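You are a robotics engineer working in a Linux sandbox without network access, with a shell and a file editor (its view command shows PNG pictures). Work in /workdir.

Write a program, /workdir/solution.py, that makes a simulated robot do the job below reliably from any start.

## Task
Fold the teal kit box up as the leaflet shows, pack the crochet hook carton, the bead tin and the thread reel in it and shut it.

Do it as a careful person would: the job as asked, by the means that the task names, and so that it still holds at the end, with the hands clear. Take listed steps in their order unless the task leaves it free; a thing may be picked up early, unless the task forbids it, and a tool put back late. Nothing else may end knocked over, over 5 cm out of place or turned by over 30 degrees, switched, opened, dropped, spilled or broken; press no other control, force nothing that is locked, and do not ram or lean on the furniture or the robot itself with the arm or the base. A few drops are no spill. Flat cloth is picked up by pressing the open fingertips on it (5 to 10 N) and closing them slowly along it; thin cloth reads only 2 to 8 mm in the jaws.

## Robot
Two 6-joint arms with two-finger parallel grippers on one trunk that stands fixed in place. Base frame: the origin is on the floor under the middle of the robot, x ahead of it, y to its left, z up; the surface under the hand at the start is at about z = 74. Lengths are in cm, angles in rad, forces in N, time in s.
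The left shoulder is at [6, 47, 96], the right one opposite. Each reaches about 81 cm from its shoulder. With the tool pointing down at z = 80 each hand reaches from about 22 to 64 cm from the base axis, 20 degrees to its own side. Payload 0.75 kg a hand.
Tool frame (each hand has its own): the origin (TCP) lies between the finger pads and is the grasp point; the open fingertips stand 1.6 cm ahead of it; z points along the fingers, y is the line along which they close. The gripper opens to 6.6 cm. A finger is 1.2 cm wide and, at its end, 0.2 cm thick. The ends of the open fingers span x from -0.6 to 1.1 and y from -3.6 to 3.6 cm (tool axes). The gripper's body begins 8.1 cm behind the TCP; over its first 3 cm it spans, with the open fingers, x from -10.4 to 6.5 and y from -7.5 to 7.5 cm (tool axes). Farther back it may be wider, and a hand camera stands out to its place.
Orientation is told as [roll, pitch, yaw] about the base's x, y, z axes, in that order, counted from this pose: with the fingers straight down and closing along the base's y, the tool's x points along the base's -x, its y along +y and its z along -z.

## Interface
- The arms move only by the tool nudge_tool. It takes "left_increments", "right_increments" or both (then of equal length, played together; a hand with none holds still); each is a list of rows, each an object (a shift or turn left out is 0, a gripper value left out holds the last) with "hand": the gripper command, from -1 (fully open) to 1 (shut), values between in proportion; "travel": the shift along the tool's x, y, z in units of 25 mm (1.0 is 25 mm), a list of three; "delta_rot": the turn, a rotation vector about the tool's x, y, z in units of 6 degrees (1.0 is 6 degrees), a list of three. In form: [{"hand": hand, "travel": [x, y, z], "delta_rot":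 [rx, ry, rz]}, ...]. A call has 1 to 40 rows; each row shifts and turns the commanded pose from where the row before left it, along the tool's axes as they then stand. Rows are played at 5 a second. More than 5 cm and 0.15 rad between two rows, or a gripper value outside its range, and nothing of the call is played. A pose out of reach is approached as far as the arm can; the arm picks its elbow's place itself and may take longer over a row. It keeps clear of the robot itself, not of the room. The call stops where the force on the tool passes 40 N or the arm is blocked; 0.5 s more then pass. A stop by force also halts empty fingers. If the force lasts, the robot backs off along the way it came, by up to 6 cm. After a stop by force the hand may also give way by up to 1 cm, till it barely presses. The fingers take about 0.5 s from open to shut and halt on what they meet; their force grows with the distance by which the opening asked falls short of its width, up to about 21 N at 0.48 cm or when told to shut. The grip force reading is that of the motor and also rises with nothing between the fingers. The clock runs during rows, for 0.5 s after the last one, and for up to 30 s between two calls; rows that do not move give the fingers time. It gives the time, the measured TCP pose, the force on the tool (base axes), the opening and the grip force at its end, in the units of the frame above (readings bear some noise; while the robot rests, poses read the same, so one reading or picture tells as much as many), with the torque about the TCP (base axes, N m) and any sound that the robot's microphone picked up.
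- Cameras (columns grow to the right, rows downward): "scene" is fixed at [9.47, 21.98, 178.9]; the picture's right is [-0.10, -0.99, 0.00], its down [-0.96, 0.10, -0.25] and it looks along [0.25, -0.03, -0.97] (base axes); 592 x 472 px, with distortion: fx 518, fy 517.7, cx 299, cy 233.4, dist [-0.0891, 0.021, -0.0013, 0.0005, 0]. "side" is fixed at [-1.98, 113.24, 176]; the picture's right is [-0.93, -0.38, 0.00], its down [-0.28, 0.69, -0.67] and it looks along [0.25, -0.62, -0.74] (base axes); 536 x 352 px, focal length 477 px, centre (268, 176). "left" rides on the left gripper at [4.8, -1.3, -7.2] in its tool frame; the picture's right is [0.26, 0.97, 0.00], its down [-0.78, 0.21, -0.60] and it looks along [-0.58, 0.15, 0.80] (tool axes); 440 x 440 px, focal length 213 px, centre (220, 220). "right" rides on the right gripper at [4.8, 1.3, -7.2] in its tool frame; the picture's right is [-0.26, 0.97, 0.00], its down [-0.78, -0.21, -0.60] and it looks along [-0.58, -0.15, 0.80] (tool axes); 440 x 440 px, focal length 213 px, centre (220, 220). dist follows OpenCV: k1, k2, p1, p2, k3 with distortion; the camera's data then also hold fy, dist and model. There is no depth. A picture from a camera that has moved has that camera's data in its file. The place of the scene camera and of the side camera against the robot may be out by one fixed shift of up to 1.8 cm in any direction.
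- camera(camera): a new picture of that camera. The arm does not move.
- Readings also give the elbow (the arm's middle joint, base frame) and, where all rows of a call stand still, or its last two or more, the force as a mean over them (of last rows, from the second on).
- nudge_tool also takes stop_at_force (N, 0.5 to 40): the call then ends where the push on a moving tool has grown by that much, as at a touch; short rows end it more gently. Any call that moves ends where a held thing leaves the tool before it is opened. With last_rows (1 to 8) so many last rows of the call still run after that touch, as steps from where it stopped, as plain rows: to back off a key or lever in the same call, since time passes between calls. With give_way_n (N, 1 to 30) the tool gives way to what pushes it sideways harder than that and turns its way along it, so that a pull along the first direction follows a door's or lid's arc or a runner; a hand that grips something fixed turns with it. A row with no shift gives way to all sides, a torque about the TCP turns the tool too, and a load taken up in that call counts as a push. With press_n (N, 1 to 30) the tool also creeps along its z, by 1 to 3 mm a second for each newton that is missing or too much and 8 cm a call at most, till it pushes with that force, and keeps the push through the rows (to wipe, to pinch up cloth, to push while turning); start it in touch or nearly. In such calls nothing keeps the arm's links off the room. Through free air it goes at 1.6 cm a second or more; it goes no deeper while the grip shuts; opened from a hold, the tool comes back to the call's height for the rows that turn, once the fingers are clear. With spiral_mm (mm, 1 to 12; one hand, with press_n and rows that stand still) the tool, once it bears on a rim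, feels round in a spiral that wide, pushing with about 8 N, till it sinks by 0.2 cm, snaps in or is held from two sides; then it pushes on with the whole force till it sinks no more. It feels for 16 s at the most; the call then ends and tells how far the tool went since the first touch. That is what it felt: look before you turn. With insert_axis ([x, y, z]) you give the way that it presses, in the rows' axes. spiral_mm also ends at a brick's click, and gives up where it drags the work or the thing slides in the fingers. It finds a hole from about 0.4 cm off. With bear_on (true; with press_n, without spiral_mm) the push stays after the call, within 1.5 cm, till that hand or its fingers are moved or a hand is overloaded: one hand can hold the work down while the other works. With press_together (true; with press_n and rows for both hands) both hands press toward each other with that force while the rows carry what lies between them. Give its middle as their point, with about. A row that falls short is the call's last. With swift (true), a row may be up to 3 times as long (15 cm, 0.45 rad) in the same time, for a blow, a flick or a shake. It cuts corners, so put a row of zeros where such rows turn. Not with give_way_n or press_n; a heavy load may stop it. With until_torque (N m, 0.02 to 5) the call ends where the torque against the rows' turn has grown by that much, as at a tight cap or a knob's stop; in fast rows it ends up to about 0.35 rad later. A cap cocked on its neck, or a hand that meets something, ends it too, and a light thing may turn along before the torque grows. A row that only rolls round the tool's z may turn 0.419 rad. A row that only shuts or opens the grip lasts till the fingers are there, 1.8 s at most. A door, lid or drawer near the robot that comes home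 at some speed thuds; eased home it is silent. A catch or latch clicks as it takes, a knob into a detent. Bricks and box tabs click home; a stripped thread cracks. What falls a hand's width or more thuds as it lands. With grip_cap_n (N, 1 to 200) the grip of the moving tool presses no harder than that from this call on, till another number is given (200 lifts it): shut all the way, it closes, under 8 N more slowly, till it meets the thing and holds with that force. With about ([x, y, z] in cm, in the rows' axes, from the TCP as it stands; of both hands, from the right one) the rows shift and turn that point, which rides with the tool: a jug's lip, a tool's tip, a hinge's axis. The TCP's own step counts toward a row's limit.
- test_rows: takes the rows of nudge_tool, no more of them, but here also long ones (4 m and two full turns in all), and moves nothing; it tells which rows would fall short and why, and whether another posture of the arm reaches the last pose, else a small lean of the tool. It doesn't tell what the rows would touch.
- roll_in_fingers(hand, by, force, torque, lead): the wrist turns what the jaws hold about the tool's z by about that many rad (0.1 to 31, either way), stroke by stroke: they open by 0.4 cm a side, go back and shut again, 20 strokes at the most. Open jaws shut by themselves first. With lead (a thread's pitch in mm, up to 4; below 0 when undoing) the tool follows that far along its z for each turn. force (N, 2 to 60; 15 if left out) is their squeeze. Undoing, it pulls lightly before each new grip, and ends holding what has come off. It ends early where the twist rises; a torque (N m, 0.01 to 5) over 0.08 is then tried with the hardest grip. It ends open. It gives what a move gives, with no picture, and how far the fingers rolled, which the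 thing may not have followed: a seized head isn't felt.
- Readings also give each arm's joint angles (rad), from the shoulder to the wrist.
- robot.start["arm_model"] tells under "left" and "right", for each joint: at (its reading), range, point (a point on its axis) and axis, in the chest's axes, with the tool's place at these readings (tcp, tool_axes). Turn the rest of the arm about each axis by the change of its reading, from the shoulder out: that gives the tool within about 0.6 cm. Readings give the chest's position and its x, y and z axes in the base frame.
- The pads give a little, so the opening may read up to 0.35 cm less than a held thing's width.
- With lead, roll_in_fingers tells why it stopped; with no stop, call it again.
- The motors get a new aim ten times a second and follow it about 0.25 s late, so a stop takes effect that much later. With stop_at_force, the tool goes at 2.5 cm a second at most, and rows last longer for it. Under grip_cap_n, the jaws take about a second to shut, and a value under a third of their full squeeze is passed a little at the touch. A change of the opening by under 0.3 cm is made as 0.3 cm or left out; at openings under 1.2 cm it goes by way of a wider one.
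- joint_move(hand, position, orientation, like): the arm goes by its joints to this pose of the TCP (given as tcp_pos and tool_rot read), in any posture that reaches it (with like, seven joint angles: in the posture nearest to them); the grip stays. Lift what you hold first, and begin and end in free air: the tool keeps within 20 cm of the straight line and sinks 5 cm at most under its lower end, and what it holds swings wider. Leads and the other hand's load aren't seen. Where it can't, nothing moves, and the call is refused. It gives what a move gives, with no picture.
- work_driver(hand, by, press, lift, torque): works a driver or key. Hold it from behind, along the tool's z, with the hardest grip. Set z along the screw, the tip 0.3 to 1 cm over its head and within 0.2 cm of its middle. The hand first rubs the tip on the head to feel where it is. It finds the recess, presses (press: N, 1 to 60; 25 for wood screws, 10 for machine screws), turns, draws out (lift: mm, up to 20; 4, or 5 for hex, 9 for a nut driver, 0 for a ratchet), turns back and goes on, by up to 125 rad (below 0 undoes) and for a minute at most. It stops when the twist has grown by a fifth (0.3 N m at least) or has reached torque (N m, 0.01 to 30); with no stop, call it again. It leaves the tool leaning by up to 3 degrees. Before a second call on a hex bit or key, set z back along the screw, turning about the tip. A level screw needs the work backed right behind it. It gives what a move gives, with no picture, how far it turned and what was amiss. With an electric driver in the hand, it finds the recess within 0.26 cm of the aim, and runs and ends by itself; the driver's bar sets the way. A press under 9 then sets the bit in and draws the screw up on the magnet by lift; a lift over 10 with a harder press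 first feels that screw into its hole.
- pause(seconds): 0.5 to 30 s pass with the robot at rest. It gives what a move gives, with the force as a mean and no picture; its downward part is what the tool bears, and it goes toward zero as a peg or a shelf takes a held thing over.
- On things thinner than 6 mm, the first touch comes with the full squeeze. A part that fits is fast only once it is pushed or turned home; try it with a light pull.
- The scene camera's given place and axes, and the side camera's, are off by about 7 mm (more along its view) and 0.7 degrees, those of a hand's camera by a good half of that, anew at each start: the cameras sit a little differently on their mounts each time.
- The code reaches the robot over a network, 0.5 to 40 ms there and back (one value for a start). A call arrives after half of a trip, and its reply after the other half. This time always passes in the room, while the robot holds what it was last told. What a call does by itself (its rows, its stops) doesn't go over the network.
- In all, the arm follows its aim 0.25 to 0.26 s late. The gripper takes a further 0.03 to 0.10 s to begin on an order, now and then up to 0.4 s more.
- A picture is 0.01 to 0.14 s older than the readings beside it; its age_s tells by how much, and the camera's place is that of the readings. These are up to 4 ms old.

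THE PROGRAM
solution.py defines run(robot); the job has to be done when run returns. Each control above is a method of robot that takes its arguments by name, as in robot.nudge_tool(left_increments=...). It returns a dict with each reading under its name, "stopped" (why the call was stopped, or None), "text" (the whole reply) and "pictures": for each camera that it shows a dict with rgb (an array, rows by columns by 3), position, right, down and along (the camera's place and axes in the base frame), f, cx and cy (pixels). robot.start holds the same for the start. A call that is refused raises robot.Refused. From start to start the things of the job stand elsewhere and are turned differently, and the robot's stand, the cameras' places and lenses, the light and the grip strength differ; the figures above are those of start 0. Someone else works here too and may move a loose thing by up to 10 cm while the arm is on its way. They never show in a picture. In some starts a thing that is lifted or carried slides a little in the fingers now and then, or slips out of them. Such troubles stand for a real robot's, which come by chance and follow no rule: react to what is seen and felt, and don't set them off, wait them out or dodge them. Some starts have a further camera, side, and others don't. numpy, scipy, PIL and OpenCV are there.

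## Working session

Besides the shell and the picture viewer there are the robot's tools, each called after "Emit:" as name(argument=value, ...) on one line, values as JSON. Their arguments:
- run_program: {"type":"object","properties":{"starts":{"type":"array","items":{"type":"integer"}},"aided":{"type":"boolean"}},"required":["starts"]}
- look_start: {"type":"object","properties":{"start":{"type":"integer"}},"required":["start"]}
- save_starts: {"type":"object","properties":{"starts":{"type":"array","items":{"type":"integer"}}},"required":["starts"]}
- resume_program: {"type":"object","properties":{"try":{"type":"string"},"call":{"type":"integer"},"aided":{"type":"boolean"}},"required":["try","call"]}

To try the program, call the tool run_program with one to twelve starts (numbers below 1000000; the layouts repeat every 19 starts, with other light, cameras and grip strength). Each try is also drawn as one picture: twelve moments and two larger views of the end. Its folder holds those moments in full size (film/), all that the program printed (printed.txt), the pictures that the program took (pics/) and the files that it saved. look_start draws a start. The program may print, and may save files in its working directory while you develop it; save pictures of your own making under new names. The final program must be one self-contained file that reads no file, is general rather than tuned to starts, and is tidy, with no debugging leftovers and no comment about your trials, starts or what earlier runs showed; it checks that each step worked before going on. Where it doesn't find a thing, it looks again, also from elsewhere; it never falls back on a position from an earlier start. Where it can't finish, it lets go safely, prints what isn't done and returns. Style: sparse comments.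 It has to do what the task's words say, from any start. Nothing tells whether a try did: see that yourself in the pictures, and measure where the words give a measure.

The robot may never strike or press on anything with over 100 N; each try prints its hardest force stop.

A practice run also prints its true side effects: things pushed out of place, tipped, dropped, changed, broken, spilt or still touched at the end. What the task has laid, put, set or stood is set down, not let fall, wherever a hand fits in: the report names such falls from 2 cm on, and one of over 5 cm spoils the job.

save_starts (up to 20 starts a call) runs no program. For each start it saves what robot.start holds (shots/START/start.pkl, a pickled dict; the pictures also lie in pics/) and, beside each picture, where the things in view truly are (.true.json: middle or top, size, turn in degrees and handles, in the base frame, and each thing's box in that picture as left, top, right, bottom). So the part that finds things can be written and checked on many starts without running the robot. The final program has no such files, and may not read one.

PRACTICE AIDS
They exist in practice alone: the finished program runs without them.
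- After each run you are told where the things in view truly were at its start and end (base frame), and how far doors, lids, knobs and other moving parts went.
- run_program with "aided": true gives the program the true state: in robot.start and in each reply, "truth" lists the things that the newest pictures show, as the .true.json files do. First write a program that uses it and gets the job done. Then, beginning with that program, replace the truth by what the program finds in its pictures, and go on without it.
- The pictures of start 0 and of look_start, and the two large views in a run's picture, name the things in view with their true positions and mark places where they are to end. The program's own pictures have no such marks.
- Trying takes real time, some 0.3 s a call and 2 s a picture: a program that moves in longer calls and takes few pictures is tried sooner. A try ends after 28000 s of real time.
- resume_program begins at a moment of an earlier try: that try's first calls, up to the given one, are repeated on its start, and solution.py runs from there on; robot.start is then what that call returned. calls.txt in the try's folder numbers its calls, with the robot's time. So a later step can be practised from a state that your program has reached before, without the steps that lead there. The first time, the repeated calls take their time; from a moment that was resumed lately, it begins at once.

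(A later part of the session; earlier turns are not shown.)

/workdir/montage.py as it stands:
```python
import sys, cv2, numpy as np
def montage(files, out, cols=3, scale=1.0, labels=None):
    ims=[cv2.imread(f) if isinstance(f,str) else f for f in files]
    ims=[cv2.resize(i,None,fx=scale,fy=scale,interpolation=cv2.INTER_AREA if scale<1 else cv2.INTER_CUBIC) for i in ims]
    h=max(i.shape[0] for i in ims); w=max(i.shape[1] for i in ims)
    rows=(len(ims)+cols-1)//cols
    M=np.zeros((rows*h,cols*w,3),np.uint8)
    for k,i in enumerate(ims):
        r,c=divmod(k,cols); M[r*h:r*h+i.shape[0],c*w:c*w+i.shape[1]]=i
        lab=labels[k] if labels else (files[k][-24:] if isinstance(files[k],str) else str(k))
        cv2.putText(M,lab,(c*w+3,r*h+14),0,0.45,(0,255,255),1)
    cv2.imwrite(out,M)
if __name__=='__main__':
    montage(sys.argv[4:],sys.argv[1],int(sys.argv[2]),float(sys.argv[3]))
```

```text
truly, at the start (base frame, cm): teal kit box middle [38.4, 22.2, 74.1], turned 19.0 degrees; crochet hook carton middle [36.2, -20.3, 74.8], turned -15.0 degrees; teal kit box inside top [38.4, 22.3, 74.2], turned 19.0 degrees; bead tin middle [29.8, -10.9, 74.9], turned -96.0 degrees; thread reel middle [38.3, -8.7, 74.9], turned -57.0 degrees; teal kit box left front ear middle [31.5, 7.9, 74.1], turned to -0.0 degrees (shut 90.0, open 0.0); teal kit box left side middle [27.7, 18.4, 74.1], turned to -0.0 degrees (shut 90.0, open 0.0); teal kit box front wall middle [42.1, 11.6, 74.1], turned to -0.0 degrees (shut 90.0, open 0.0); teal kit box wall top middle [43.1, 8.9, 74.1], turned to -0.0 degrees (shut 90.0, open 0.0); teal kit box inner wall middle [44.1, 6.1, 74.1], turned to -0.0 degrees (shut 90.0, open 0.0); teal kit box left back ear middle [24.1, 28.9, 74.1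], turned to 0.0 degrees (shut 90.0, open 0.0); teal kit box back wall middle [34.7, 32.7, 74.1], turned to -0.0 degrees (shut 90.0, open 0.0); teal kit box right front ear middle [52.7, 15.4, 74.1], turned to -0.0 degrees (shut 90.0, open 0.0); teal kit box right side middle [49.1, 25.9, 74.1], turned to -0.0 degrees (shut 90.0, open 0.0); teal kit box right back ear middle [45.3, 36.4, 74.1], turned to 0.0 degrees (shut 90.0, open 0.0); teal kit box left lid wing middle [21.2, 39.8, 74.1], turned to 0.0 degrees (shut 90.0, open 0.0)
truly, at the end (base frame, cm): teal kit box middle [39.0, -0.9, 74.1], turned -1.0 degrees; crochet hook carton middle [39.1, 2.5, 75.0], turned 0.0 degrees; teal kit box inside top [39.0, -0.8, 74.2], turned -1.0 degrees; bead tin middle [35.1, -3.0, 75.1], turned -121.0 degrees; thread reel middle [42.6, -3.2, 75.1], turned -35.0 degrees; small bead cup middle [44.0, -68.5, 75.3], turned -90.0 degrees; teal kit box wall top middle [38.9, -9.2, 79.5], turned to 94.8 degrees (shut 90.0, open 0.0); teal kit box left front ear middle [33.2, -9.1, 76.8], turned to 89.6 degrees (shut 90.0, open 0.0); cone seat middle [40.0, -78.0, 75.1], turned -90.0 degrees; teal kit box front wall middle [38.9, -9.4, 76.8], turned to 89.5 degrees (shut 90.0, open 0.0); teal kit box inner wall middle [38.9, -8.9, 76.8], turned to 84.4 degrees (shut 90.0, open 0.0); teal kit box lid flap middle [38.9, -8.6, 76.7], turned to 86.0 degrees (shut 90.0, open 0.0); teal kit box left back ear middle [33.4, 7.4, 76.8], turned to 89.5 degrees (shut 90.0, open 0.0); teal kit box back wall middle [39.1, 7.6, 76.8], turned to 87.9 degrees (shut 90.0, open 0.0); teal kit box right front ear middle [44.6, -9.2, 76.7], turned to 89.6 degrees (shut 90.0, open 0.0)
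truly, parts that move: teal kit box left front ear turns from 90 (shut) to 0 (open) degrees: -0 at the start, -61.3 to 159.6 on the way, 89.6 at the end; teal kit box left side turns from 90 (shut) to 0 (open) degrees: -0 at the start, -0 to 157.6 on the way, 89.8 at the end; teal kit box front wall turns from 90 (shut) to 0 (open) degrees: -0 at the start, -0.2 to 90.6 on the way, 89.5 at the end; teal kit box wall top turns from 90 (shut) to 0 (open) degrees: -0 at the start, -0.1 to 96.3 on the way, 94.8 at the end; teal kit box inner wall turns from 90 (shut) to 0 (open) degrees: -0 at the start, -0.1 to 139.3 on the way, 84.4 at the end; teal kit box left back ear turns from 90 (shut) to 0 (open) degrees: 0 at the start, -61.2 to 91.9 on the way, 89.5 at the end; teal kit box back wall turns from 90 (shut) to 0 (open) degrees: -0 at the start, -11.4 to 90.5 on the way, 87.9 at the end; teal kit box right front ear turns from 90 (shut) to 0 (open) degrees: -0 at the start, -57.8 to 160.9 on the way, 89.6 at the end

start 99: the program ran to its end; ended at 1006 s after 576 calls; force stops 4, the hardest at 40 N; side effects: none; picture: runs/070_start99/film.png
truly, at the start (base frame, cm): teal kit box middle [43.5, 23.8, 74.1], turned -20.0 degrees; crochet hook carton middle [39.6, -14.7, 74.8], turned 4.0 degrees; teal kit box inside top [43.6, 24.0, 74.2], turned -20.0 degrees; bead tin middle [33.0, -0.7, 74.9], turned -108.0 degrees; thread reel middle [46.8, -2.2, 74.9], turned -85.0 degrees; teal kit box back wall middle [47.3, 34.3, 74.1], turned to -0.0 degrees (shut 90.0, open 0.0); teal kit box left back ear middle [36.7, 38.1, 74.1], turned to 0.0 degrees (shut 90.0, open 0.0); teal kit box left side middle [32.9, 27.7, 74.1], turned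 to -0.0 degrees (shut 90.0, open 0.0); teal kit box right back ear middle [57.9, 30.4, 74.1], turned to 0.0 degrees (shut 90.0, open 0.0); teal kit box right side middle [54.2, 20.0, 74.1], turned to -0.0 degrees (shut 90.0, open 0.0); teal kit box lid middle [51.0, 44.5, 74.1], turned to 0.0 degrees (shut 90.0, open 0.0); teal kit box front wall middle [39.7, 13.3, 74.1], turned to -0.0 degrees (shut 90.0, open 0.0); teal kit box left lid wing middle [41.3, 48.4, 74.1], turned to 0.0 degrees (shut 90.0, open 0.0); teal kit box inner wall middle [37.7, 7.8, 74.1], turned to -0.0 degrees (shut 90.0, open 0.0); teal kit box right lid wing middle [60.9, 41.3, 74.1], turned to 0.0 degrees (shut 90.0, open 0.0); teal kit box left front ear middle [29.1, 17.2, 74.1], turned to -0.0 degrees (shut 90.0, open 0.0)
truly, at the end (base frame, cm): teal kit box middle [40.3, -1.1, 74.1], turned 2.0 degrees; crochet hook carton middle [40.4, 1.9, 75.0], turned 3.0 degrees; teal kit box inside top [40.3, -1.0, 74.2], turned 2.0 degrees; bead tin middle [36.9, -3.7, 75.1], turned -151.0 degrees; thread reel middle [44.3, -3.1, 75.1], turned -60.0 degrees; small bead cup middle [49.0, -63.5, 75.3], turned -90.0 degrees; cone seat middle [45.0, -73.0, 75.1], turned -90.0 degrees; teal kit box left front ear middle [35.0, -9.6, 76.8], turned to 89.6 degrees (shut 90.0, open 0.0); teal kit box wall top middle [40.6, -9.4, 79.5], turned to 95.3 degrees (shut 90.0, open 0.0); lime thread cone middle [54.0, -72.0, 79.9], turned -90.0 degrees; teal kit box front wall middle [40.7, -9.6, 76.8], turned to 89.5 degrees (shut 90.0, open 0.0); teal kit box inner wall middle [40.6, -9.1, 76.8], turned to 83.9 degrees (shut 90.0, open 0.0); teal kit box lid flap middle [40.6, -8.7, 76.6], turned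 to 85.7 degrees (shut 90.0, open 0.0); teal kit box left back ear middle [34.2, 6.9, 76.8], turned to 89.5 degrees (shut 90.0, open 0.0); teal kit box back wall middle [39.9, 7.4, 76.8], turned to 87.9 degrees (shut 90.0, open 0.0); teal kit box right front ear middle [46.3, -9.1, 76.8], turned to 89.6 degrees (shut 90.0, open 0.0)
truly, parts that move: teal kit box back wall turns from 90 (shut) to 0 (open) degrees: -0 at the start, -9.6 to 90.5 on the way, 87.9 at the end; teal kit box left back ear turns from 90 (shut) to 0 (open) degrees: 0 at the start, -31 to 92.3 on the way, 89.5 at the end; teal kit box left side turns from 90 (shut) to 0 (open) degrees: -0 at the start, -0 to 151 on the way, 89.8 at the end; teal kit box right back ear turns from 90 (shut) to 0 (open) degrees: 0 at the start, -57.3 to 90.3 on the way, 89.5 at the end; teal kit box right side turns from 90 (shut) to 0 (open) degrees: -0 at the start, -0 to 157.5 on the way, 89.8 at the end; teal kit box lid turns from 90 (shut) to 0 (open) degrees: 0 at the start, -0.2 to 94.4 on the way, 94.2 at the end; teal kit box front wall turns from 90 (shut) to 0 (open) degrees: -0 at the start, -0.2 to 90.6 on the way, 89.5 at the end; teal kit box left lid wing turns from 90 (shut) to 0 (open) degrees: 0 at the start, 0 to 152.6 on the way, 89.6 at the end

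start 100: the program ran to its end; ended at 1075 s after 636 calls; force stops 3, the hardest at 43 N; side effects: none; picture: runs/070_start100/film.png
truly, at the start (base frame, cm): teal kit box middle [46.8, 6.6, 74.1], turned -1.0 degrees; crochet hook carton middle [41.3, -33.9, 74.8], turned -35.0 degrees; teal kit box inside top [46.8, 6.7, 74.2], turned -1.0 degrees; bead tin middle [33.6, -22.1, 74.9], turned -60.0 degrees; thread reel middle [55.9, -17.4, 74.9], turned -78.0 degrees; teal kit box left side middle [35.5, 6.8, 74.1], turned to -0.0 degrees (shut 90.0, open 0.0); teal kit box left front ear middle [35.3, -4.3, 74.1], turned to -0.0 degrees (shut 90.0, open 0.0); teal kit box left back ear middle [35.7, 17.9, 74.1], turned to 0.0 degrees (shut 90.0, open 0.0); teal kit box front wall middle [46.6, -4.6, 74.1], turned to -0.0 degrees (shut 90.0, open 0.0); teal kit box wall top middle [46.5, -7.5, 74.1], turned to -0.0 degrees (shut 90.0, open 0.0); teal kit box back wall middle [47.0, 17.8, 74.1], turned to -0.0 degrees (shut 90.0, open 0.0); teal kit box inner wall middle [46.4, -10.4, 74.1], turned to -0.0 degrees (shut 90.0, open 0.0); teal kit box left lid wing middle [36.8, 29.1, 74.1], turned to 0.0 degrees (shut 90.0, open 0.0); teal kit box right side middle [58.1, 6.4, 74.1], turned to -0.0 degrees (shut 90.0, open 0.0); teal kit box lid middle [47.2, 28.6, 74.1], turned to 0.0 degrees (shut 90.0, open 0.0)
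truly, at the end (base frame, cm): teal kit box middle [39.9, -0.3, 74.1], turned 4.0 degrees; crochet hook carton middle [39.5, 3.0, 75.0], turned 4.0 degrees; teal kit box inside top [39.9, -0.2, 74.2], turned 4.0 degrees; bead tin middle [36.2, -2.8, 75.1], turned -102.0 degrees; thread reel middle [43.8, -2.5, 75.1], turned -27.0 degrees; teal kit box left front ear middle [34.8, -8.9, 76.8], turned to 89.6 degrees (shut 90.0, open 0.0); teal kit box wall top middle [40.5, -8.5, 79.5], turned to 95.1 degrees (shut 90.0, open 0.0); teal kit box front wall middle [40.5, -8.8, 76.8], turned to 89.5 degrees (shut 90.0, open 0.0); teal kit box inner wall middle [40.4, -8.2, 76.8], turned to 84.2 degrees (shut 90.0, open 0.0); teal kit box left back ear middle [33.6, 7.5, 76.8], turned to 89.5 degrees (shut 90.0, open 0.0); teal kit box lid flap middle [40.4, -7.9, 76.7], turned to 85.9 degrees (shut 90.0, open 0.0); teal kit box back wall middle [39.3, 8.2, 76.8], turned to 87.9 degrees (shut 90.0, open 0.0)
truly, parts that move: teal kit box left side turns from 90 (shut) to 0 (open) degrees: -0 at the start, -0 to 150.6 on the way, 89.8 at the end; teal kit box left front ear turns from 90 (shut) to 0 (open) degrees: -0 at the start, -29.2 to 159.9 on the way, 89.6 at the end; teal kit box left back ear turns from 90 (shut) to 0 (open) degrees: 0 at the start, -29.1 to 92.1 on the way, 89.5 at the end; teal kit box front wall turns from 90 (shut) to 0 (open) degrees: -0 at the start, -0.2 to 90.6 on the way, 89.5 at the end; teal kit box wall top turns from 90 (shut) to 0 (open) degrees: -0 at the start, -0.1 to 96.3 on the way, 95.1 at the end; teal kit box back wall turns from 90 (shut) to 0 (open) degrees: -0 at the start, -10.8 to 90.5 on the way, 87.9 at the end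; teal kit box inner wall turns from 90 (shut) to 0 (open) degrees: -0 at the start, -0.1 to 133.2 on the way, 84.2 at the end; teal kit box left lid wing turns from 90 (shut) to 0 (open) degrees: 0 at the start, 0 to 159.2 on the way, 92.5 at the end
```

```bash
cd /workdir; for d in runs/070_start*; do echo "$d: $(wc -c < $d/printed.txt) bytes printed: $(head -c 300 $d/printed.txt)"; done; ls runs/070_start95 runs/070_start95/film | head -40; cat fv.sh
```

```text
runs/070_start100: 0 bytes printed: 
runs/070_start89: 0 bytes printed: 
runs/070_start90: 0 bytes printed: 
runs/070_start91: 0 bytes printed: 
runs/070_start92: 0 bytes printed: 
runs/070_start93: 0 bytes printed: 
runs/070_start94: 0 bytes printed: 
runs/070_start95: 0 bytes printed: 
runs/070_start96: 0 bytes printed: 
runs/070_start97: 0 bytes printed: 
runs/070_start98: 0 bytes printed: 
runs/070_start99: 0 bytes printed: 
runs/070_start95:
calls.txt
film
film.png
pics
printed.txt
solution.py

runs/070_start95/film:
00_0s.png
01_185s.png
02_314s.png
03_504s.png
04_654s.png
05_773s.png
06_810s.png
07_880s.png
08_941s.png
09_1044s.png
10_1079s.png
11_1115s.png
#!/bin/bash
# front-wall view of traces
for d in "$@"; do echo "#### $d"; awk '/== 6/,/== 7/' runs/$d/trace.txt | grep -E "SEE|BLIND|\. (crease_front|roll_front|press_home)|SETB|REFUS" | sed -E 's/ (nbe|fbe)=-?[0-9]+//g; s/ box \[.*t[0-9]//; s/roll_front_over/rfo/; s/press_home/ph/; s/crease_front/cf/' | cut -c1-150 | head -${N:-24}; done
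```

View /workdir/runs/070_start95/film.png

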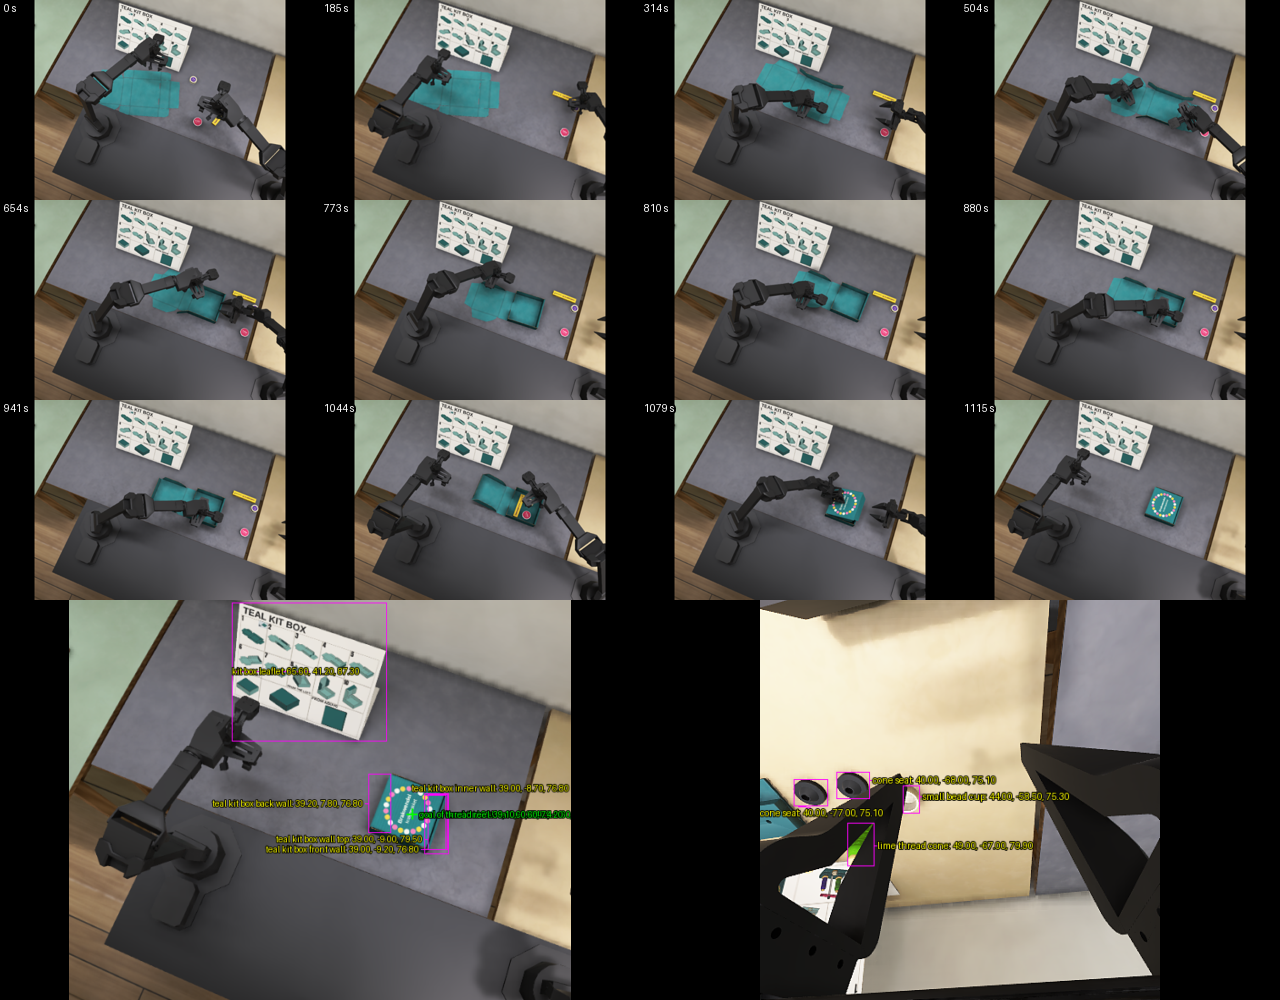

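```bash
cd /workdir && files=""; for s in 89 90 91 92 93 94 95 96 97 98 99 100; do files="$files $(ls runs/070_start$s/film/11_*.png)"; done; python3 montage.py /tmp/ends.png 4 0.75 $files | head -3; python3 -c "
from PIL import Image; print(Image.open('/tmp/ends.png').size)"; cmp solution.py runs/070_start95/solution.py && echo same; cp solution.py old/solution_070.py; cp -r src old/src_070
```

```text
(1920, 900)
same
```

View /tmp/ends.png

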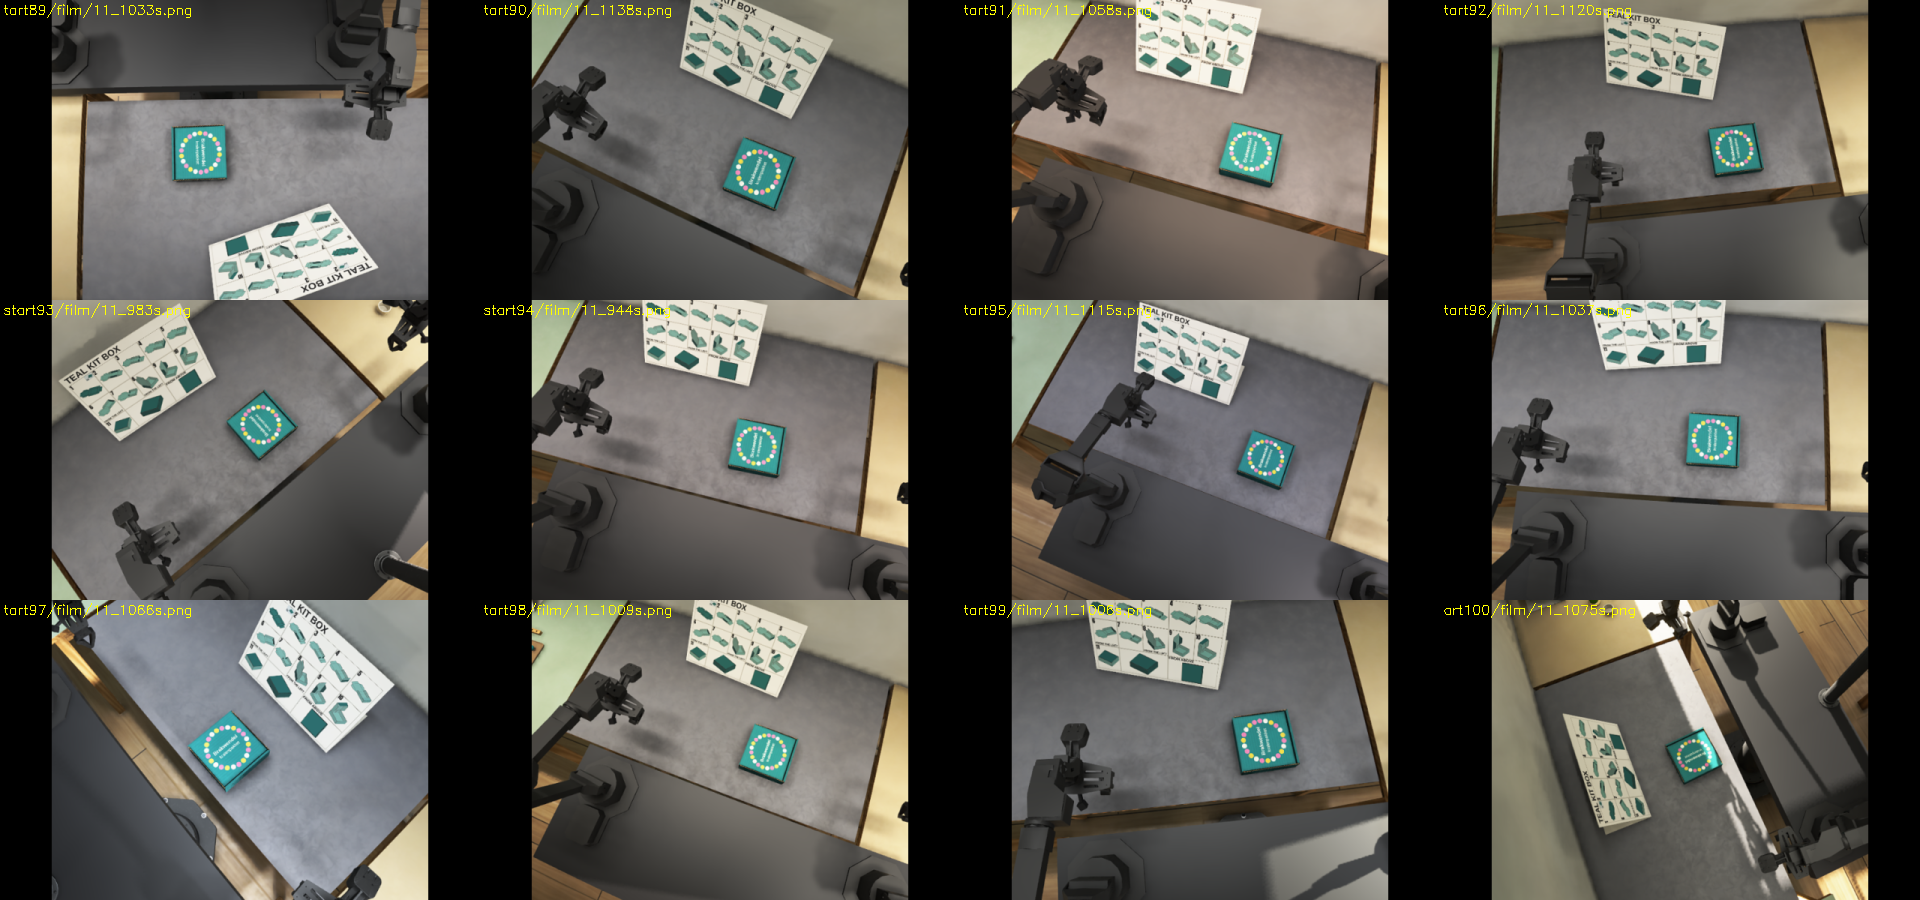

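Emit:
run_program(starts=[101,102,103,104,105,106,107,108,109,110,111,112], aided=false)

```text
start 101: the program ran to its end; ended at 1136 s after 662 calls; force stops 6, the hardest at 45 N; side effects: none; picture: runs/071_start101/film.png
truly, at the start (base frame, cm): teal kit box middle [38.8, 19.3, 74.1], turned -35.0 degrees; crochet hook carton middle [39.6, -18.6, 74.8], turned -3.0 degrees; teal kit box inside top [38.8, 19.4, 74.2], turned -35.0 degrees; bead tin middle [29.3, -2.3, 74.9], turned -103.0 degrees; thread reel middle [38.6, -4.8, 74.9], turned -60.0 degrees; teal kit box front wall middle [32.4, 10.1, 74.1], turned to -0.0 degrees (shut 90.0, open 0.0); teal kit box wall top middle [30.7, 7.7, 74.1], turned to -0.0 degrees (shut 90.0, open 0.0); teal kit box left front ear middle [23.2, 16.6, 74.1], turned to -0.0 degrees (shut 90.0, open 0.0); teal kit box inner wall middle [29.1, 5.3, 74.1], turned to -0.0 degrees (shut 90.0, open 0.0); teal kit box left side middle [29.5, 25.7, 74.1], turned to -0.0 degrees (shut 90.0, open 0.0); teal kit box right front ear middle [41.7, 3.7, 74.1], turned to -0.0 degrees (shut 90.0, open 0.0); teal kit box right side middle [48.1, 12.8, 74.1], turned to -0.0 degrees (shut 90.0, open 0.0); teal kit box back wall middle [45.2, 28.4, 74.1], turned to -0.0 degrees (shut 90.0, open 0.0); teal kit box left back ear middle [35.9, 34.8, 74.1], turned to 0.0 degrees (shut 90.0, open 0.0); teal kit box right back ear middle [54.4, 21.9, 74.1], turned to 0.0 degrees (shut 90.0, open 0.0); teal kit box lid middle [51.3, 37.3, 74.1], turned to 0.0 degrees (shut 90.0, open 0.0)
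truly, at the end (base frame, cm): teal kit box middle [38.6, -0.6, 74.1], turned 0.0 degrees; crochet hook carton middle [38.2, 2.7, 75.0], turned 1.0 degrees; teal kit box inside top [38.6, -0.5, 74.2], turned 0.0 degrees; bead tin middle [34.7, -2.8, 75.1], turned -143.0 degrees; thread reel middle [42.2, -3.1, 75.1], turned -38.0 degrees; small bead cup middle [49.0, -68.5, 75.3], turned -90.0 degrees; teal kit box wall top middle [38.5, -8.8, 79.5], turned to 94.8 degrees (shut 90.0, open 0.0); teal kit box left front ear middle [32.9, -8.8, 76.7], turned to 89.6 degrees (shut 90.0, open 0.0); teal kit box front wall middle [38.5, -9.1, 76.8], turned to 89.5 degrees (shut 90.0, open 0.0); teal kit box left back ear middle [32.9, 7.7, 76.7], turned to 89.6 degrees (shut 90.0, open 0.0); teal kit box inner wall middle [38.5, -8.5, 76.8], turned to 84.4 degrees (shut 90.0, open 0.0); cone seat middle [45.0, -78.0, 75.1], turned -90.0 degrees; teal kit box lid flap middle [38.5, -8.2, 76.6], turned to 85.6 degrees (shut 90.0, open 0.0); teal kit box back wall middle [38.6, 8.0, 76.8], turned to 87.9 degrees (shut 90.0, open 0.0); teal kit box right front ear middle [44.1, -8.8, 76.7], turned to 89.6 degrees (shut 90.0, open 0.0); lime thread cone middle [54.0, -77.0, 79.9], turned -90.0 degrees
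truly, parts that move: teal kit box front wall turns from 90 (shut) to 0 (open) degrees: -0 at the start, -0.3 to 90.6 on the way, 89.5 at the end; teal kit box wall top turns from 90 (shut) to 0 (open) degrees: -0 at the start, -1.5 to 96.6 on the way, 94.8 at the end; teal kit box left front ear turns from 90 (shut) to 0 (open) degrees: -0 at the start, -49 to 156.6 on the way, 89.6 at the end; teal kit box inner wall turns from 90 (shut) to 0 (open) degrees: -0 at the start, -0.1 to 142.1 on the way, 84.4 at the end; teal kit box left side turns from 90 (shut) to 0 (open) degrees: -0 at the start, -0 to 157.7 on the way, 90.9 at the end; teal kit box right front ear turns from 90 (shut) to 0 (open) degrees: -0 at the start, -70.7 to 157.5 on the way, 89.6 at the end; teal kit box right side turns from 90 (shut) to 0 (open) degrees: -0 at the start, -0 to 161.1 on the way, 91 at the end; teal kit box back wall turns from 90 (shut) to 0 (open) degrees: -0 at the start, -11.5 to 90.5 on the way, 87.9 at the end

start 102: the program ran to its end; ended at 1041 s after 608 calls; force stops 1, the hardest at 40 N; side effects: none; picture: runs/071_start102/film.png
truly, at the start (base frame, cm): teal kit box middle [45.0, 18.6, 74.1], turned 3.0 degrees; crochet hook carton middle [50.2, -17.2, 74.8], turned 13.0 degrees; teal kit box inside top [45.0, 18.7, 74.2], turned 3.0 degrees; bead tin middle [37.2, -10.7, 74.9], turned -88.0 degrees; thread reel middle [50.9, -6.4, 74.9], turned -121.0 degrees; teal kit box back wall middle [44.3, 29.7, 74.1], turned to -0.0 degrees (shut 90.0, open 0.0); teal kit box left back ear middle [33.0, 29.0, 74.1], turned to 0.0 degrees (shut 90.0, open 0.0); teal kit box left side middle [33.7, 17.9, 74.1], turned to -0.0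 degrees (shut 90.0, open 0.0); teal kit box lid middle [43.6, 40.5, 74.1], turned to 0.0 degrees (shut 90.0, open 0.0); teal kit box right back ear middle [55.5, 30.3, 74.1], turned to 0.0 degrees (shut 90.0, open 0.0); teal kit box inner wall middle [46.0, 1.6, 74.1], turned to -0.0 degrees (shut 90.0, open 0.0); teal kit box right side middle [56.3, 19.2, 74.1], turned to -0.0 degrees (shut 90.0, open 0.0); teal kit box left lid wing middle [33.2, 40.2, 74.1], turned to 0.0 degrees (shut 90.0, open 0.0); teal kit box wall top middle [45.8, 4.5, 74.1], turned to -0.0 degrees (shut 90.0, open 0.0); teal kit box front wall middle [45.6, 7.4, 74.1], turned to -0.0 degrees (shut 90.0, open 0.0); teal kit box left front ear middle [34.4, 6.7, 74.1], turned to -0.0 degrees (shut 90.0, open 0.0)
truly, at the end (base frame, cm): teal kit box middle [38.9, -0.4, 74.1], turned -1.0 degrees; crochet hook carton middle [39.1, 2.8, 75.0], turned -2.0 degrees; teal kit box inside top [38.9, -0.3, 74.2], turned -1.0 degrees; bead tin middle [35.3, -2.7, 75.1], turned -112.0 degrees; thread reel middle [42.9, -2.9, 75.1], turned -148.0 degrees; teal kit box wall top middle [38.7, -8.7, 79.5], turned to 95.5 degrees (shut 90.0, open 0.0); small bead cup middle [54.0, -68.5, 75.3], turned -90.0 degrees; teal kit box left front ear middle [33.1, -8.5, 76.8], turned to 89.6 degrees (shut 90.0, open 0.0); teal kit box left back ear middle [33.3, 8.0, 76.8], turned to 89.5 degrees (shut 90.0, open 0.0); teal kit box front wall middle [38.7, -8.9, 76.8], turned to 89.5 degrees (shut 90.0, open 0.0); teal kit box back wall middle [39.0, 8.2, 76.8], turned to 88.0 degrees (shut 90.0, open 0.0); teal kit box inner wall middle [38.7, -8.4, 76.8], turned to 83.7 degrees (shut 90.0, open 0.0);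 teal kit box lid flap middle [38.8, -8.0, 76.6], turned to 85.7 degrees (shut 90.0, open 0.0); teal kit box right front ear middle [44.4, -8.7, 76.8], turned to 89.6 degrees (shut 90.0, open 0.0)
truly, parts that move: teal kit box back wall turns from 90 (shut) to 0 (open) degrees: -0 at the start, -9.6 to 90.5 on the way, 88 at the end; teal kit box left back ear turns from 90 (shut) to 0 (open) degrees: 0 at the start, -22.8 to 90.2 on the way, 89.5 at the end; teal kit box left side turns from 90 (shut) to 0 (open) degrees: -0 at the start, -0 to 147.4 on the way, 89.8 at the end; teal kit box lid turns from 90 (shut) to 0 (open) degrees: 0 at the start, -0.3 to 94.4 on the way, 94.2 at the end; teal kit box right back ear turns from 90 (shut) to 0 (open) degrees: 0 at the start, -36.7 to 90.1 on the way, 89.5 at the end; teal kit box inner wall turns from 90 (shut) to 0 (open) degrees: -0 at the start, -0.5 to 130.1 on the way, 83.7 at the end; teal kit box right side turns from 90 (shut) to 0 (open) degrees: -0 at the start, -0 to 151.1 on the way, 89.8 at the end; teal kit box left lid wing turns from 90 (shut) to 0 (open) degrees: 0 at the start, 0 to 156.6 on the way, 92.7 at the end

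start 103: the program ran to its end; ended at 975 s after 558 calls; force stops 1, the hardest at 40 N; side effects: none; picture: runs/071_start103/film.png
truly, at the start (base frame, cm): teal kit box middle [44.6, 20.3, 74.1], turned 4.0 degrees; crochet hook carton middle [44.6, -14.8, 74.8], turned -8.0 degrees; teal kit box inside top [44.6, 20.4, 74.2], turned 4.0 degrees; bead tin middle [28.6, -8.7, 74.9], turned -98.0 degrees; thread reel middle [32.6, -1.0, 74.9], turned -67.0 degrees; teal kit box left side middle [33.3, 19.5, 74.1], turned to -0.0 degrees (shut 90.0, open 0.0); teal kit box left front ear middle [34.2, 8.3, 74.1], turned to -0.0 degrees (shut 90.0, open 0.0); teal kit box front wall middle [45.5, 9.2, 74.1], turned to -0.0 degrees (shut 90.0, open 0.0); teal kit box left back ear middle [32.5, 30.5, 74.1], turned to 0.0 degrees (shut 90.0, open 0.0); teal kit box back wall middle [43.7, 31.5, 74.1], turned to -0.0 degrees (shut 90.0, open 0.0); teal kit box wall top middle [45.7, 6.3, 74.1], turned to -0.0 degrees (shut 90.0, open 0.0); teal kit box inner wall middle [45.9, 3.4, 74.1], turned to -0.0 degrees (shut 90.0, open 0.0); teal kit box right side middle [55.9, 21.2, 74.1], turned to -0.0 degrees (shut 90.0, open 0.0); teal kit box right front ear middle [56.7, 10.1, 74.1], turned to -0.0 degrees (shut 90.0, open 0.0); teal kit box right back ear middle [55.0, 32.3, 74.1], turned to 0.0 degrees (shut 90.0, open 0.0); teal kit box left lid wing middle [32.5, 41.8, 74.1], turned to 0.0 degrees (shut 90.0, open 0.0)
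truly, at the end (base frame, cm): teal kit box middle [38.5, -0.7, 74.1], turned -1.0 degrees; crochet hook carton middle [38.3, 2.7, 75.0], turned -1.0 degrees; teal kit box inside top [38.5, -0.6, 74.2], turned -1.0 degrees; bead tin middle [34.7, -2.8, 75.1], turned -168.0 degrees; thread reel middle [42.3, -2.8, 75.1], turned -68.0 degrees; small bead cup middle [44.0, -68.5, 75.3], turned -90.0 degrees; teal kit box wall top middle [38.5, -8.9, 79.5], turned to 95.0 degrees (shut 90.0, open 0.0); teal kit box left front ear middle [32.8, -8.9, 76.8], turned to 89.6 degrees (shut 90.0, open 0.0); cone seat middle [40.0, -78.0, 75.1], turned -90.0 degrees; teal kit box left back ear middle [32.9, 7.6, 76.8], turned to 89.5 degrees (shut 90.0, open 0.0); teal kit box front wall middle [38.5, -9.2, 76.8], turned to 89.5 degrees (shut 90.0, open 0.0); teal kit box back wall middle [38.6, 7.9, 76.8], turned to 87.8 degrees (shut 90.0, open 0.0); teal kit box inner wall middle [38.5, -8.6, 76.8], turned to 84.2 degrees (shut 90.0, open 0.0); teal kit box lid flap middle [38.5, -8.3, 77.0], turned to 86.9 degrees (shut 90.0, open 0.0); teal kit box right front ear middle [44.1, -9.0, 76.8], turned to 89.6 degrees (shut 90.0, open 0.0); teal kit box right back ear middle [44.3, 7.5, 76.8], turned to 89.5 degrees (shut 90.0, open 0.0)
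truly, parts that move: teal kit box left side turns from 90 (shut) to 0 (open) degrees: -0 at the start, -0 to 151.2 on the way, 89.8 at the end; teal kit box left front ear turns from 90 (shut) to 0 (open) degrees: -0 at the start, -32 to 161.3 on the way, 89.6 at the end; teal kit box front wall turns from 90 (shut) to 0 (open) degrees: -0 at the start, -0.2 to 90.6 on the way, 89.5 at the end; teal kit box left back ear turns from 90 (shut) to 0 (open) degrees: 0 at the start, -31.9 to 91.6 on the way, 89.5 at the end; teal kit box back wall turns from 90 (shut) to 0 (open) degrees: -0 at the start, -15.9 to 90.5 on the way, 87.8 at the end; teal kit box wall top turns from 90 (shut) to 0 (open) degrees: -0 at the start, -0.3 to 96.2 on the way, 95 at the end; teal kit box inner wall turns from 90 (shut) to 0 (open) degrees: -0 at the start, -0.1 to 140 on the way, 84.2 at the end; teal kit box right side turns from 90 (shut) to 0 (open) degrees: -0 at the start, -0 to 155.9 on the way, 89.8 at the end

start 104: the program ran to its end; ended at 1053 s after 610 calls; force stops 4, the hardest at 41 N; side effects: none; picture: runs/071_start104/film.png
truly, at the start (base frame, cm): teal kit box middle [43.1, 23.8, 74.1], turned 25.0 degrees; crochet hook carton middle [39.1, -11.4, 74.8], turned -7.0 degrees; teal kit box inside top [43.1, 23.9, 74.2], turned 25.0 degrees; bead tin middle [39.0, -1.9, 74.9], turned -103.0 degrees; thread reel middle [53.9, -0.1, 74.9], turned -122.0 degrees; teal kit box back wall middle [38.5, 33.9, 74.1], turned to -0.0 degrees (shut 90.0, open 0.0); teal kit box right side middle [53.4, 28.5, 74.1], turned to -0.0 degrees (shut 90.0, open 0.0); teal kit box right back ear middle [48.7, 38.6, 74.1], turned to 0.0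 degrees (shut 90.0, open 0.0); teal kit box left side middle [32.9, 19.0, 74.1], turned to -0.0 degrees (shut 90.0, open 0.0); teal kit box left back ear middle [28.3, 29.1, 74.1], turned to 0.0 degrees (shut 90.0, open 0.0); teal kit box front wall middle [47.8, 13.6, 74.1], turned to -0.0 degrees (shut 90.0, open 0.0); teal kit box lid middle [33.9, 43.7, 74.1], turned to 0.0 degrees (shut 90.0, open 0.0); teal kit box right front ear middle [58.1, 18.4, 74.1], turned to -0.0 degrees (shut 90.0, open 0.0); teal kit box right lid wing middle [43.2, 48.4, 74.1], turned to 0.0 degrees (shut 90.0, open 0.0); teal kit box wall top middle [49.1, 11.0, 74.1], turned to -0.0 degrees (shut 90.0, open 0.0); teal kit box left front ear middle [37.6, 8.9, 74.1], turned to -0.0 degrees (shut 90.0, open 0.0)
truly, at the end (base frame, cm): teal kit box middle [39.6, -0.3, 74.1], turned 0.0 degrees; crochet hook carton middle [39.7, 3.1, 75.0], turned 0.0 degrees; teal kit box inside top [39.6, -0.2, 74.2], turned 0.0 degrees; bead tin middle [35.9, -2.4, 75.1], turned -126.0 degrees; thread reel middle [43.2, -2.9, 75.1], turned -99.0 degrees; small bead cup middle [49.0, -63.5, 75.3], turned -90.0 degrees; cone seat middle [45.0, -73.0, 75.1], turned -90.0 degrees; lime thread cone middle [54.0, -72.0, 79.9], turned -90.0 degrees; teal kit box wall top middle [39.7, -8.6, 79.5], turned to 95.1 degrees (shut 90.0, open 0.0); teal kit box left front ear middle [34.0, -8.6, 76.8], turned to 89.6 degrees (shut 90.0, open 0.0); teal kit box left back ear middle [33.9, 7.9, 76.8], turned to 89.5 degrees (shut 90.0, open 0.0); teal kit box front wall middle [39.7, -8.8, 76.8], turned to 89.5 degrees (shut 90.0, open 0.0); teal kit box back wall middle [39.6, 8.2, 76.8], turned to 87.8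 degrees (shut 90.0, open 0.0); teal kit box inner wall middle [39.6, -8.3, 76.8], turned to 84.2 degrees (shut 90.0, open 0.0); teal kit box lid flap middle [39.6, -7.9, 76.9], turned to 86.7 degrees (shut 90.0, open 0.0); teal kit box right front ear middle [45.3, -8.5, 76.8], turned to 89.6 degrees (shut 90.0, open 0.0)
truly, parts that move: teal kit box back wall turns from 90 (shut) to 0 (open) degrees: -0 at the start, -14.9 to 90.5 on the way, 87.8 at the end; teal kit box right side turns from 90 (shut) to 0 (open) degrees: -0 at the start, -0 to 152.4 on the way, 89.8 at the end; teal kit box right back ear turns from 90 (shut) to 0 (open) degrees: 0 at the start, -41.2 to 91.4 on the way, 89.5 at the end; teal kit box left side turns from 90 (shut) to 0 (open) degrees: -0 at the start, -0 to 153.3 on the way, 89.8 at the end; teal kit box left back ear turns from 90 (shut) to 0 (open) degrees: 0 at the start, -41.8 to 93 on the way, 89.5 at the end; teal kit box front wall turns from 90 (shut) to 0 (open) degrees: -0 at the start, -0.2 to 90.6 on the way, 89.5 at the end; teal kit box lid turns from 90 (shut) to 0 (open) degrees: 0 at the start, -0.2 to 94.4 on the way, 93.2 at the end; teal kit box right front ear turns from 90 (shut) to 0 (open) degrees: -0 at the start, -41.3 to 157.9 on the way, 89.6 at the end

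start 105: the program ran to its end; ended at 1093 s after 621 calls; force stops 3, the hardest at 40 N; side effects: none; picture: runs/071_start105/film.png
truly, at the start (base frame, cm): teal kit box middle [47.3, 21.6, 74.1], turned 9.0 degrees; crochet hook carton middle [46.5, -18.3, 74.8], turned -16.0 degrees; teal kit box inside top [47.3, 21.7, 74.2], turned 9.0 degrees; bead tin middle [31.2, -8.3, 74.9], turned -99.0 degrees; thread reel middle [49.9, -4.6, 74.9], turned -127.0 degrees; teal kit box left front ear middle [37.9, 8.8, 74.1], turned to -0.0 degrees (shut 90.0, open 0.0); teal kit box left side middle [36.1, 19.8, 74.1], turned to -0.0 degrees (shut 90.0, open 0.0); teal kit box front wall middle [49.1, 10.6, 74.1], turned to -0.0 degrees (shut 90.0, open 0.0); teal kit box wall top middle [49.5, 7.7, 74.1], turned to -0.0 degrees (shut 90.0, open 0.0); teal kit box left back ear middle [34.4, 30.8, 74.1], turned to 0.0 degrees (shut 90.0, open 0.0); teal kit box inner wall middle [50.0, 4.8, 74.1], turned to -0.0 degrees (shut 90.0, open 0.0); teal kit box back wall middle [45.5, 32.6, 74.1], turned to -0.0 degrees (shut 90.0, open 0.0); teal kit box right front ear middle [60.2, 12.4, 74.1], turned to -0.0 degrees (shut 90.0, open 0.0); teal kit box right side middle [58.5, 23.4, 74.1], turned to -0.0 degrees (shut 90.0, open 0.0); teal kit box left lid wing middle [33.5, 42.0, 74.1], turned to 0.0 degrees (shut 90.0, open 0.0); teal kit box right back ear middle [56.7, 34.3, 74.1], turned to 0.0 degrees (shut 90.0, open 0.0)
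truly, at the end (base frame, cm): teal kit box middle [39.1, -1.2, 74.1], turned 1.0 degrees; crochet hook carton middle [39.2, 2.1, 75.0], turned 1.0 degrees; teal kit box inside top [39.1, -1.1, 74.2], turned 1.0 degrees; bead tin middle [35.6, -3.9, 75.1], turned -167.0 degrees; thread reel middle [42.9, -3.5, 75.1], turned -107.0 degrees; small bead cup middle [44.0, -68.5, 75.3], turned -90.0 degrees; teal kit box wall top middle [39.3, -9.5, 79.5], turned to 95.1 degrees (shut 90.0, open 0.0); teal kit box left front ear middle [33.6, -9.6, 76.8], turned to 89.6 degrees (shut 90.0, open 0.0); cone seat middle [40.0, -78.0, 75.1], turned -90.0 degrees; lime thread cone middle [49.0, -77.0, 79.9], turned -90.0 degrees; teal kit box front wall middle [39.3, -9.7, 76.8], turned to 89.5 degrees (shut 90.0, open 0.0); teal kit box left back ear middle [33.2, 6.9, 76.8], turned to 89.5 degrees (shut 90.0, open 0.0); teal kit box inner wall middle [39.3, -9.2, 76.8], turned to 84.1 degrees (shut 90.0, open 0.0); teal kit box lid flap middle [39.2, -8.8, 76.6], turned to 85.6 degrees (shut 90.0, open 0.0); teal kit box back wall middle [39.0, 7.3, 76.8], turned to 87.9 degrees (shut 90.0, open 0.0); teal kit box right front ear middle [44.9, -9.4, 76.8], turned to 89.6 degrees (shut 90.0, open 0.0)
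truly, parts that move: teal kit box left front ear turns from 90 (shut) to 0 (open) degrees: -0 at the start, -50.6 to 160 on the way, 89.6 at the end; teal kit box left side turns from 90 (shut) to 0 (open) degrees: -0 at the start, -0 to 155.3 on the way, 89.8 at the end; teal kit box front wall turns from 90 (shut) to 0 (open) degrees: -0 at the start, -0.2 to 90.6 on the way, 89.5 at the end; teal kit box wall top turns from 90 (shut) to 0 (open) degrees: -0 at the start, -0.1 to 96.2 on the way, 95.1 at the end; teal kit box left back ear turns from 90 (shut) to 0 (open) degrees: 0 at the start, -50.5 to 90.6 on the way, 89.5 at the end; teal kit box inner wall turns from 90 (shut) to 0 (open) degrees: -0 at the start, -0.1 to 135.1 on the way, 84.1 at the end; teal kit box back wall turns from 90 (shut) to 0 (open) degrees: -0 at the start, -8 to 90.5 on the way, 87.9 at the end; teal kit box right front ear turns from 90 (shut) to 0 (open) degrees: -0 at the start, -38.7 to 157.6 on the way, 89.6 at the end

start 106: the program ran to its end; ended at 1109 s after 642 calls; force stops 1, the hardest at 40 N; side effects: none; picture: runs/071_start106/film.png
truly, at the start (base frame, cm): teal kit box middle [47.6, 15.3, 74.1], turned 19.0 degrees; crochet hook carton middle [45.4, -16.0, 74.8], turned -11.0 degrees; teal kit box inside top [47.5, 15.4, 74.2], turned 19.0 degrees; bead tin middle [24.9, -7.3, 74.9], turned -88.0 degrees; thread reel middle [39.7, -7.4, 74.9], turned -57.0 degrees; teal kit box left front ear middle [40.6, 1.1, 74.1], turned to -0.0 degrees (shut 90.0, open 0.0); teal kit box left side middle [36.9, 11.6, 74.1], turned to -0.0 degrees (shut 90.0, open 0.0); teal kit box left back ear middle [33.3, 22.1, 74.1], turned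 to 0.0 degrees (shut 90.0, open 0.0); teal kit box inner wall middle [53.2, -0.7, 74.1], turned to -0.0 degrees (shut 90.0, open 0.0); teal kit box wall top middle [52.2, 2.0, 74.1], turned to -0.0 degrees (shut 90.0, open 0.0); teal kit box front wall middle [51.2, 4.8, 74.1], turned to -0.0 degrees (shut 90.0, open 0.0); teal kit box back wall middle [43.9, 25.9, 74.1], turned to -0.0 degrees (shut 90.0, open 0.0); teal kit box left lid wing middle [30.4, 33.0, 74.1], turned to 0.0 degrees (shut 90.0, open 0.0); teal kit box lid middle [40.4, 36.1, 74.1], turned to 0.0 degrees (shut 90.0, open 0.0)
truly, at the end (base frame, cm): teal kit box middle [38.6, -0.6, 74.1], turned -2.0 degrees; crochet hook carton middle [38.6, 2.4, 75.0], turned -1.0 degrees; teal kit box inside top [38.7, -0.5, 74.2], turned -2.0 degrees; bead tin middle [35.1, -3.0, 75.1], turned -39.0 degrees; thread reel middle [42.2, -3.5, 75.1], turned -48.0 degrees; small bead cup middle [44.0, -68.5, 75.3], turned -90.0 degrees; cone seat middle [40.0, -78.0, 75.1], turned -90.0 degrees; teal kit box wall top middle [38.4, -8.8, 79.5], turned to 95.2 degrees (shut 90.0, open 0.0); lime thread cone middle [49.0, -77.0, 79.9], turned -90.0 degrees; teal kit box left front ear middle [32.8, -8.7, 76.8], turned to 89.6 degrees (shut 90.0, open 0.0); teal kit box left back ear middle [33.1, 7.8, 76.8], turned to 89.5 degrees (shut 90.0, open 0.0); teal kit box front wall middle [38.4, -9.1, 76.8], turned to 89.5 degrees (shut 90.0, open 0.0); teal kit box back wall middle [38.9, 8.0, 76.8], turned to 87.9 degrees (shut 90.0, open 0.0); teal kit box inner wall middle [38.4, -8.5, 76.8], turned to 84.0 degrees (shut 90.0, open 0.0); teal kit box lid flap middle [38.4, -8.2, 76.8], turned to 86.2 degrees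 (shut 90.0, open 0.0); teal kit box right front ear middle [44.1, -9.0, 76.8], turned to 89.6 degrees (shut 90.0, open 0.0)
truly, parts that move: teal kit box left front ear turns from 90 (shut) to 0 (open) degrees: -0 at the start, -52.6 to 160.5 on the way, 89.6 at the end; teal kit box left side turns from 90 (shut) to 0 (open) degrees: -0 at the start, -0 to 155.9 on the way, 89.8 at the end; teal kit box left back ear turns from 90 (shut) to 0 (open) degrees: 0 at the start, -52.5 to 92.1 on the way, 89.5 at the end; teal kit box inner wall turns from 90 (shut) to 0 (open) degrees: -0 at the start, -0.1 to 141.2 on the way, 84 at the end; teal kit box wall top turns from 90 (shut) to 0 (open) degrees: -0 at the start, -0.1 to 96.4 on the way, 95.2 at the end; teal kit box front wall turns from 90 (shut) to 0 (open) degrees: -0 at the start, -0.2 to 90.6 on the way, 89.5 at the end; teal kit box back wall turns from 90 (shut) to 0 (open) degrees: -0 at the start, -10.8 to 90.5 on the way, 87.9 at the end; teal kit box left lid wing turns from 90 (shut) to 0 (open) degrees: 0 at the start, 0 to 161.2 on the way, 95.1 at the end

start 107: the program ran to its end; ended at 1048 s after 605 calls; force stops 10, the hardest at 47 N; side effects: none; picture: runs/071_start107/film.png
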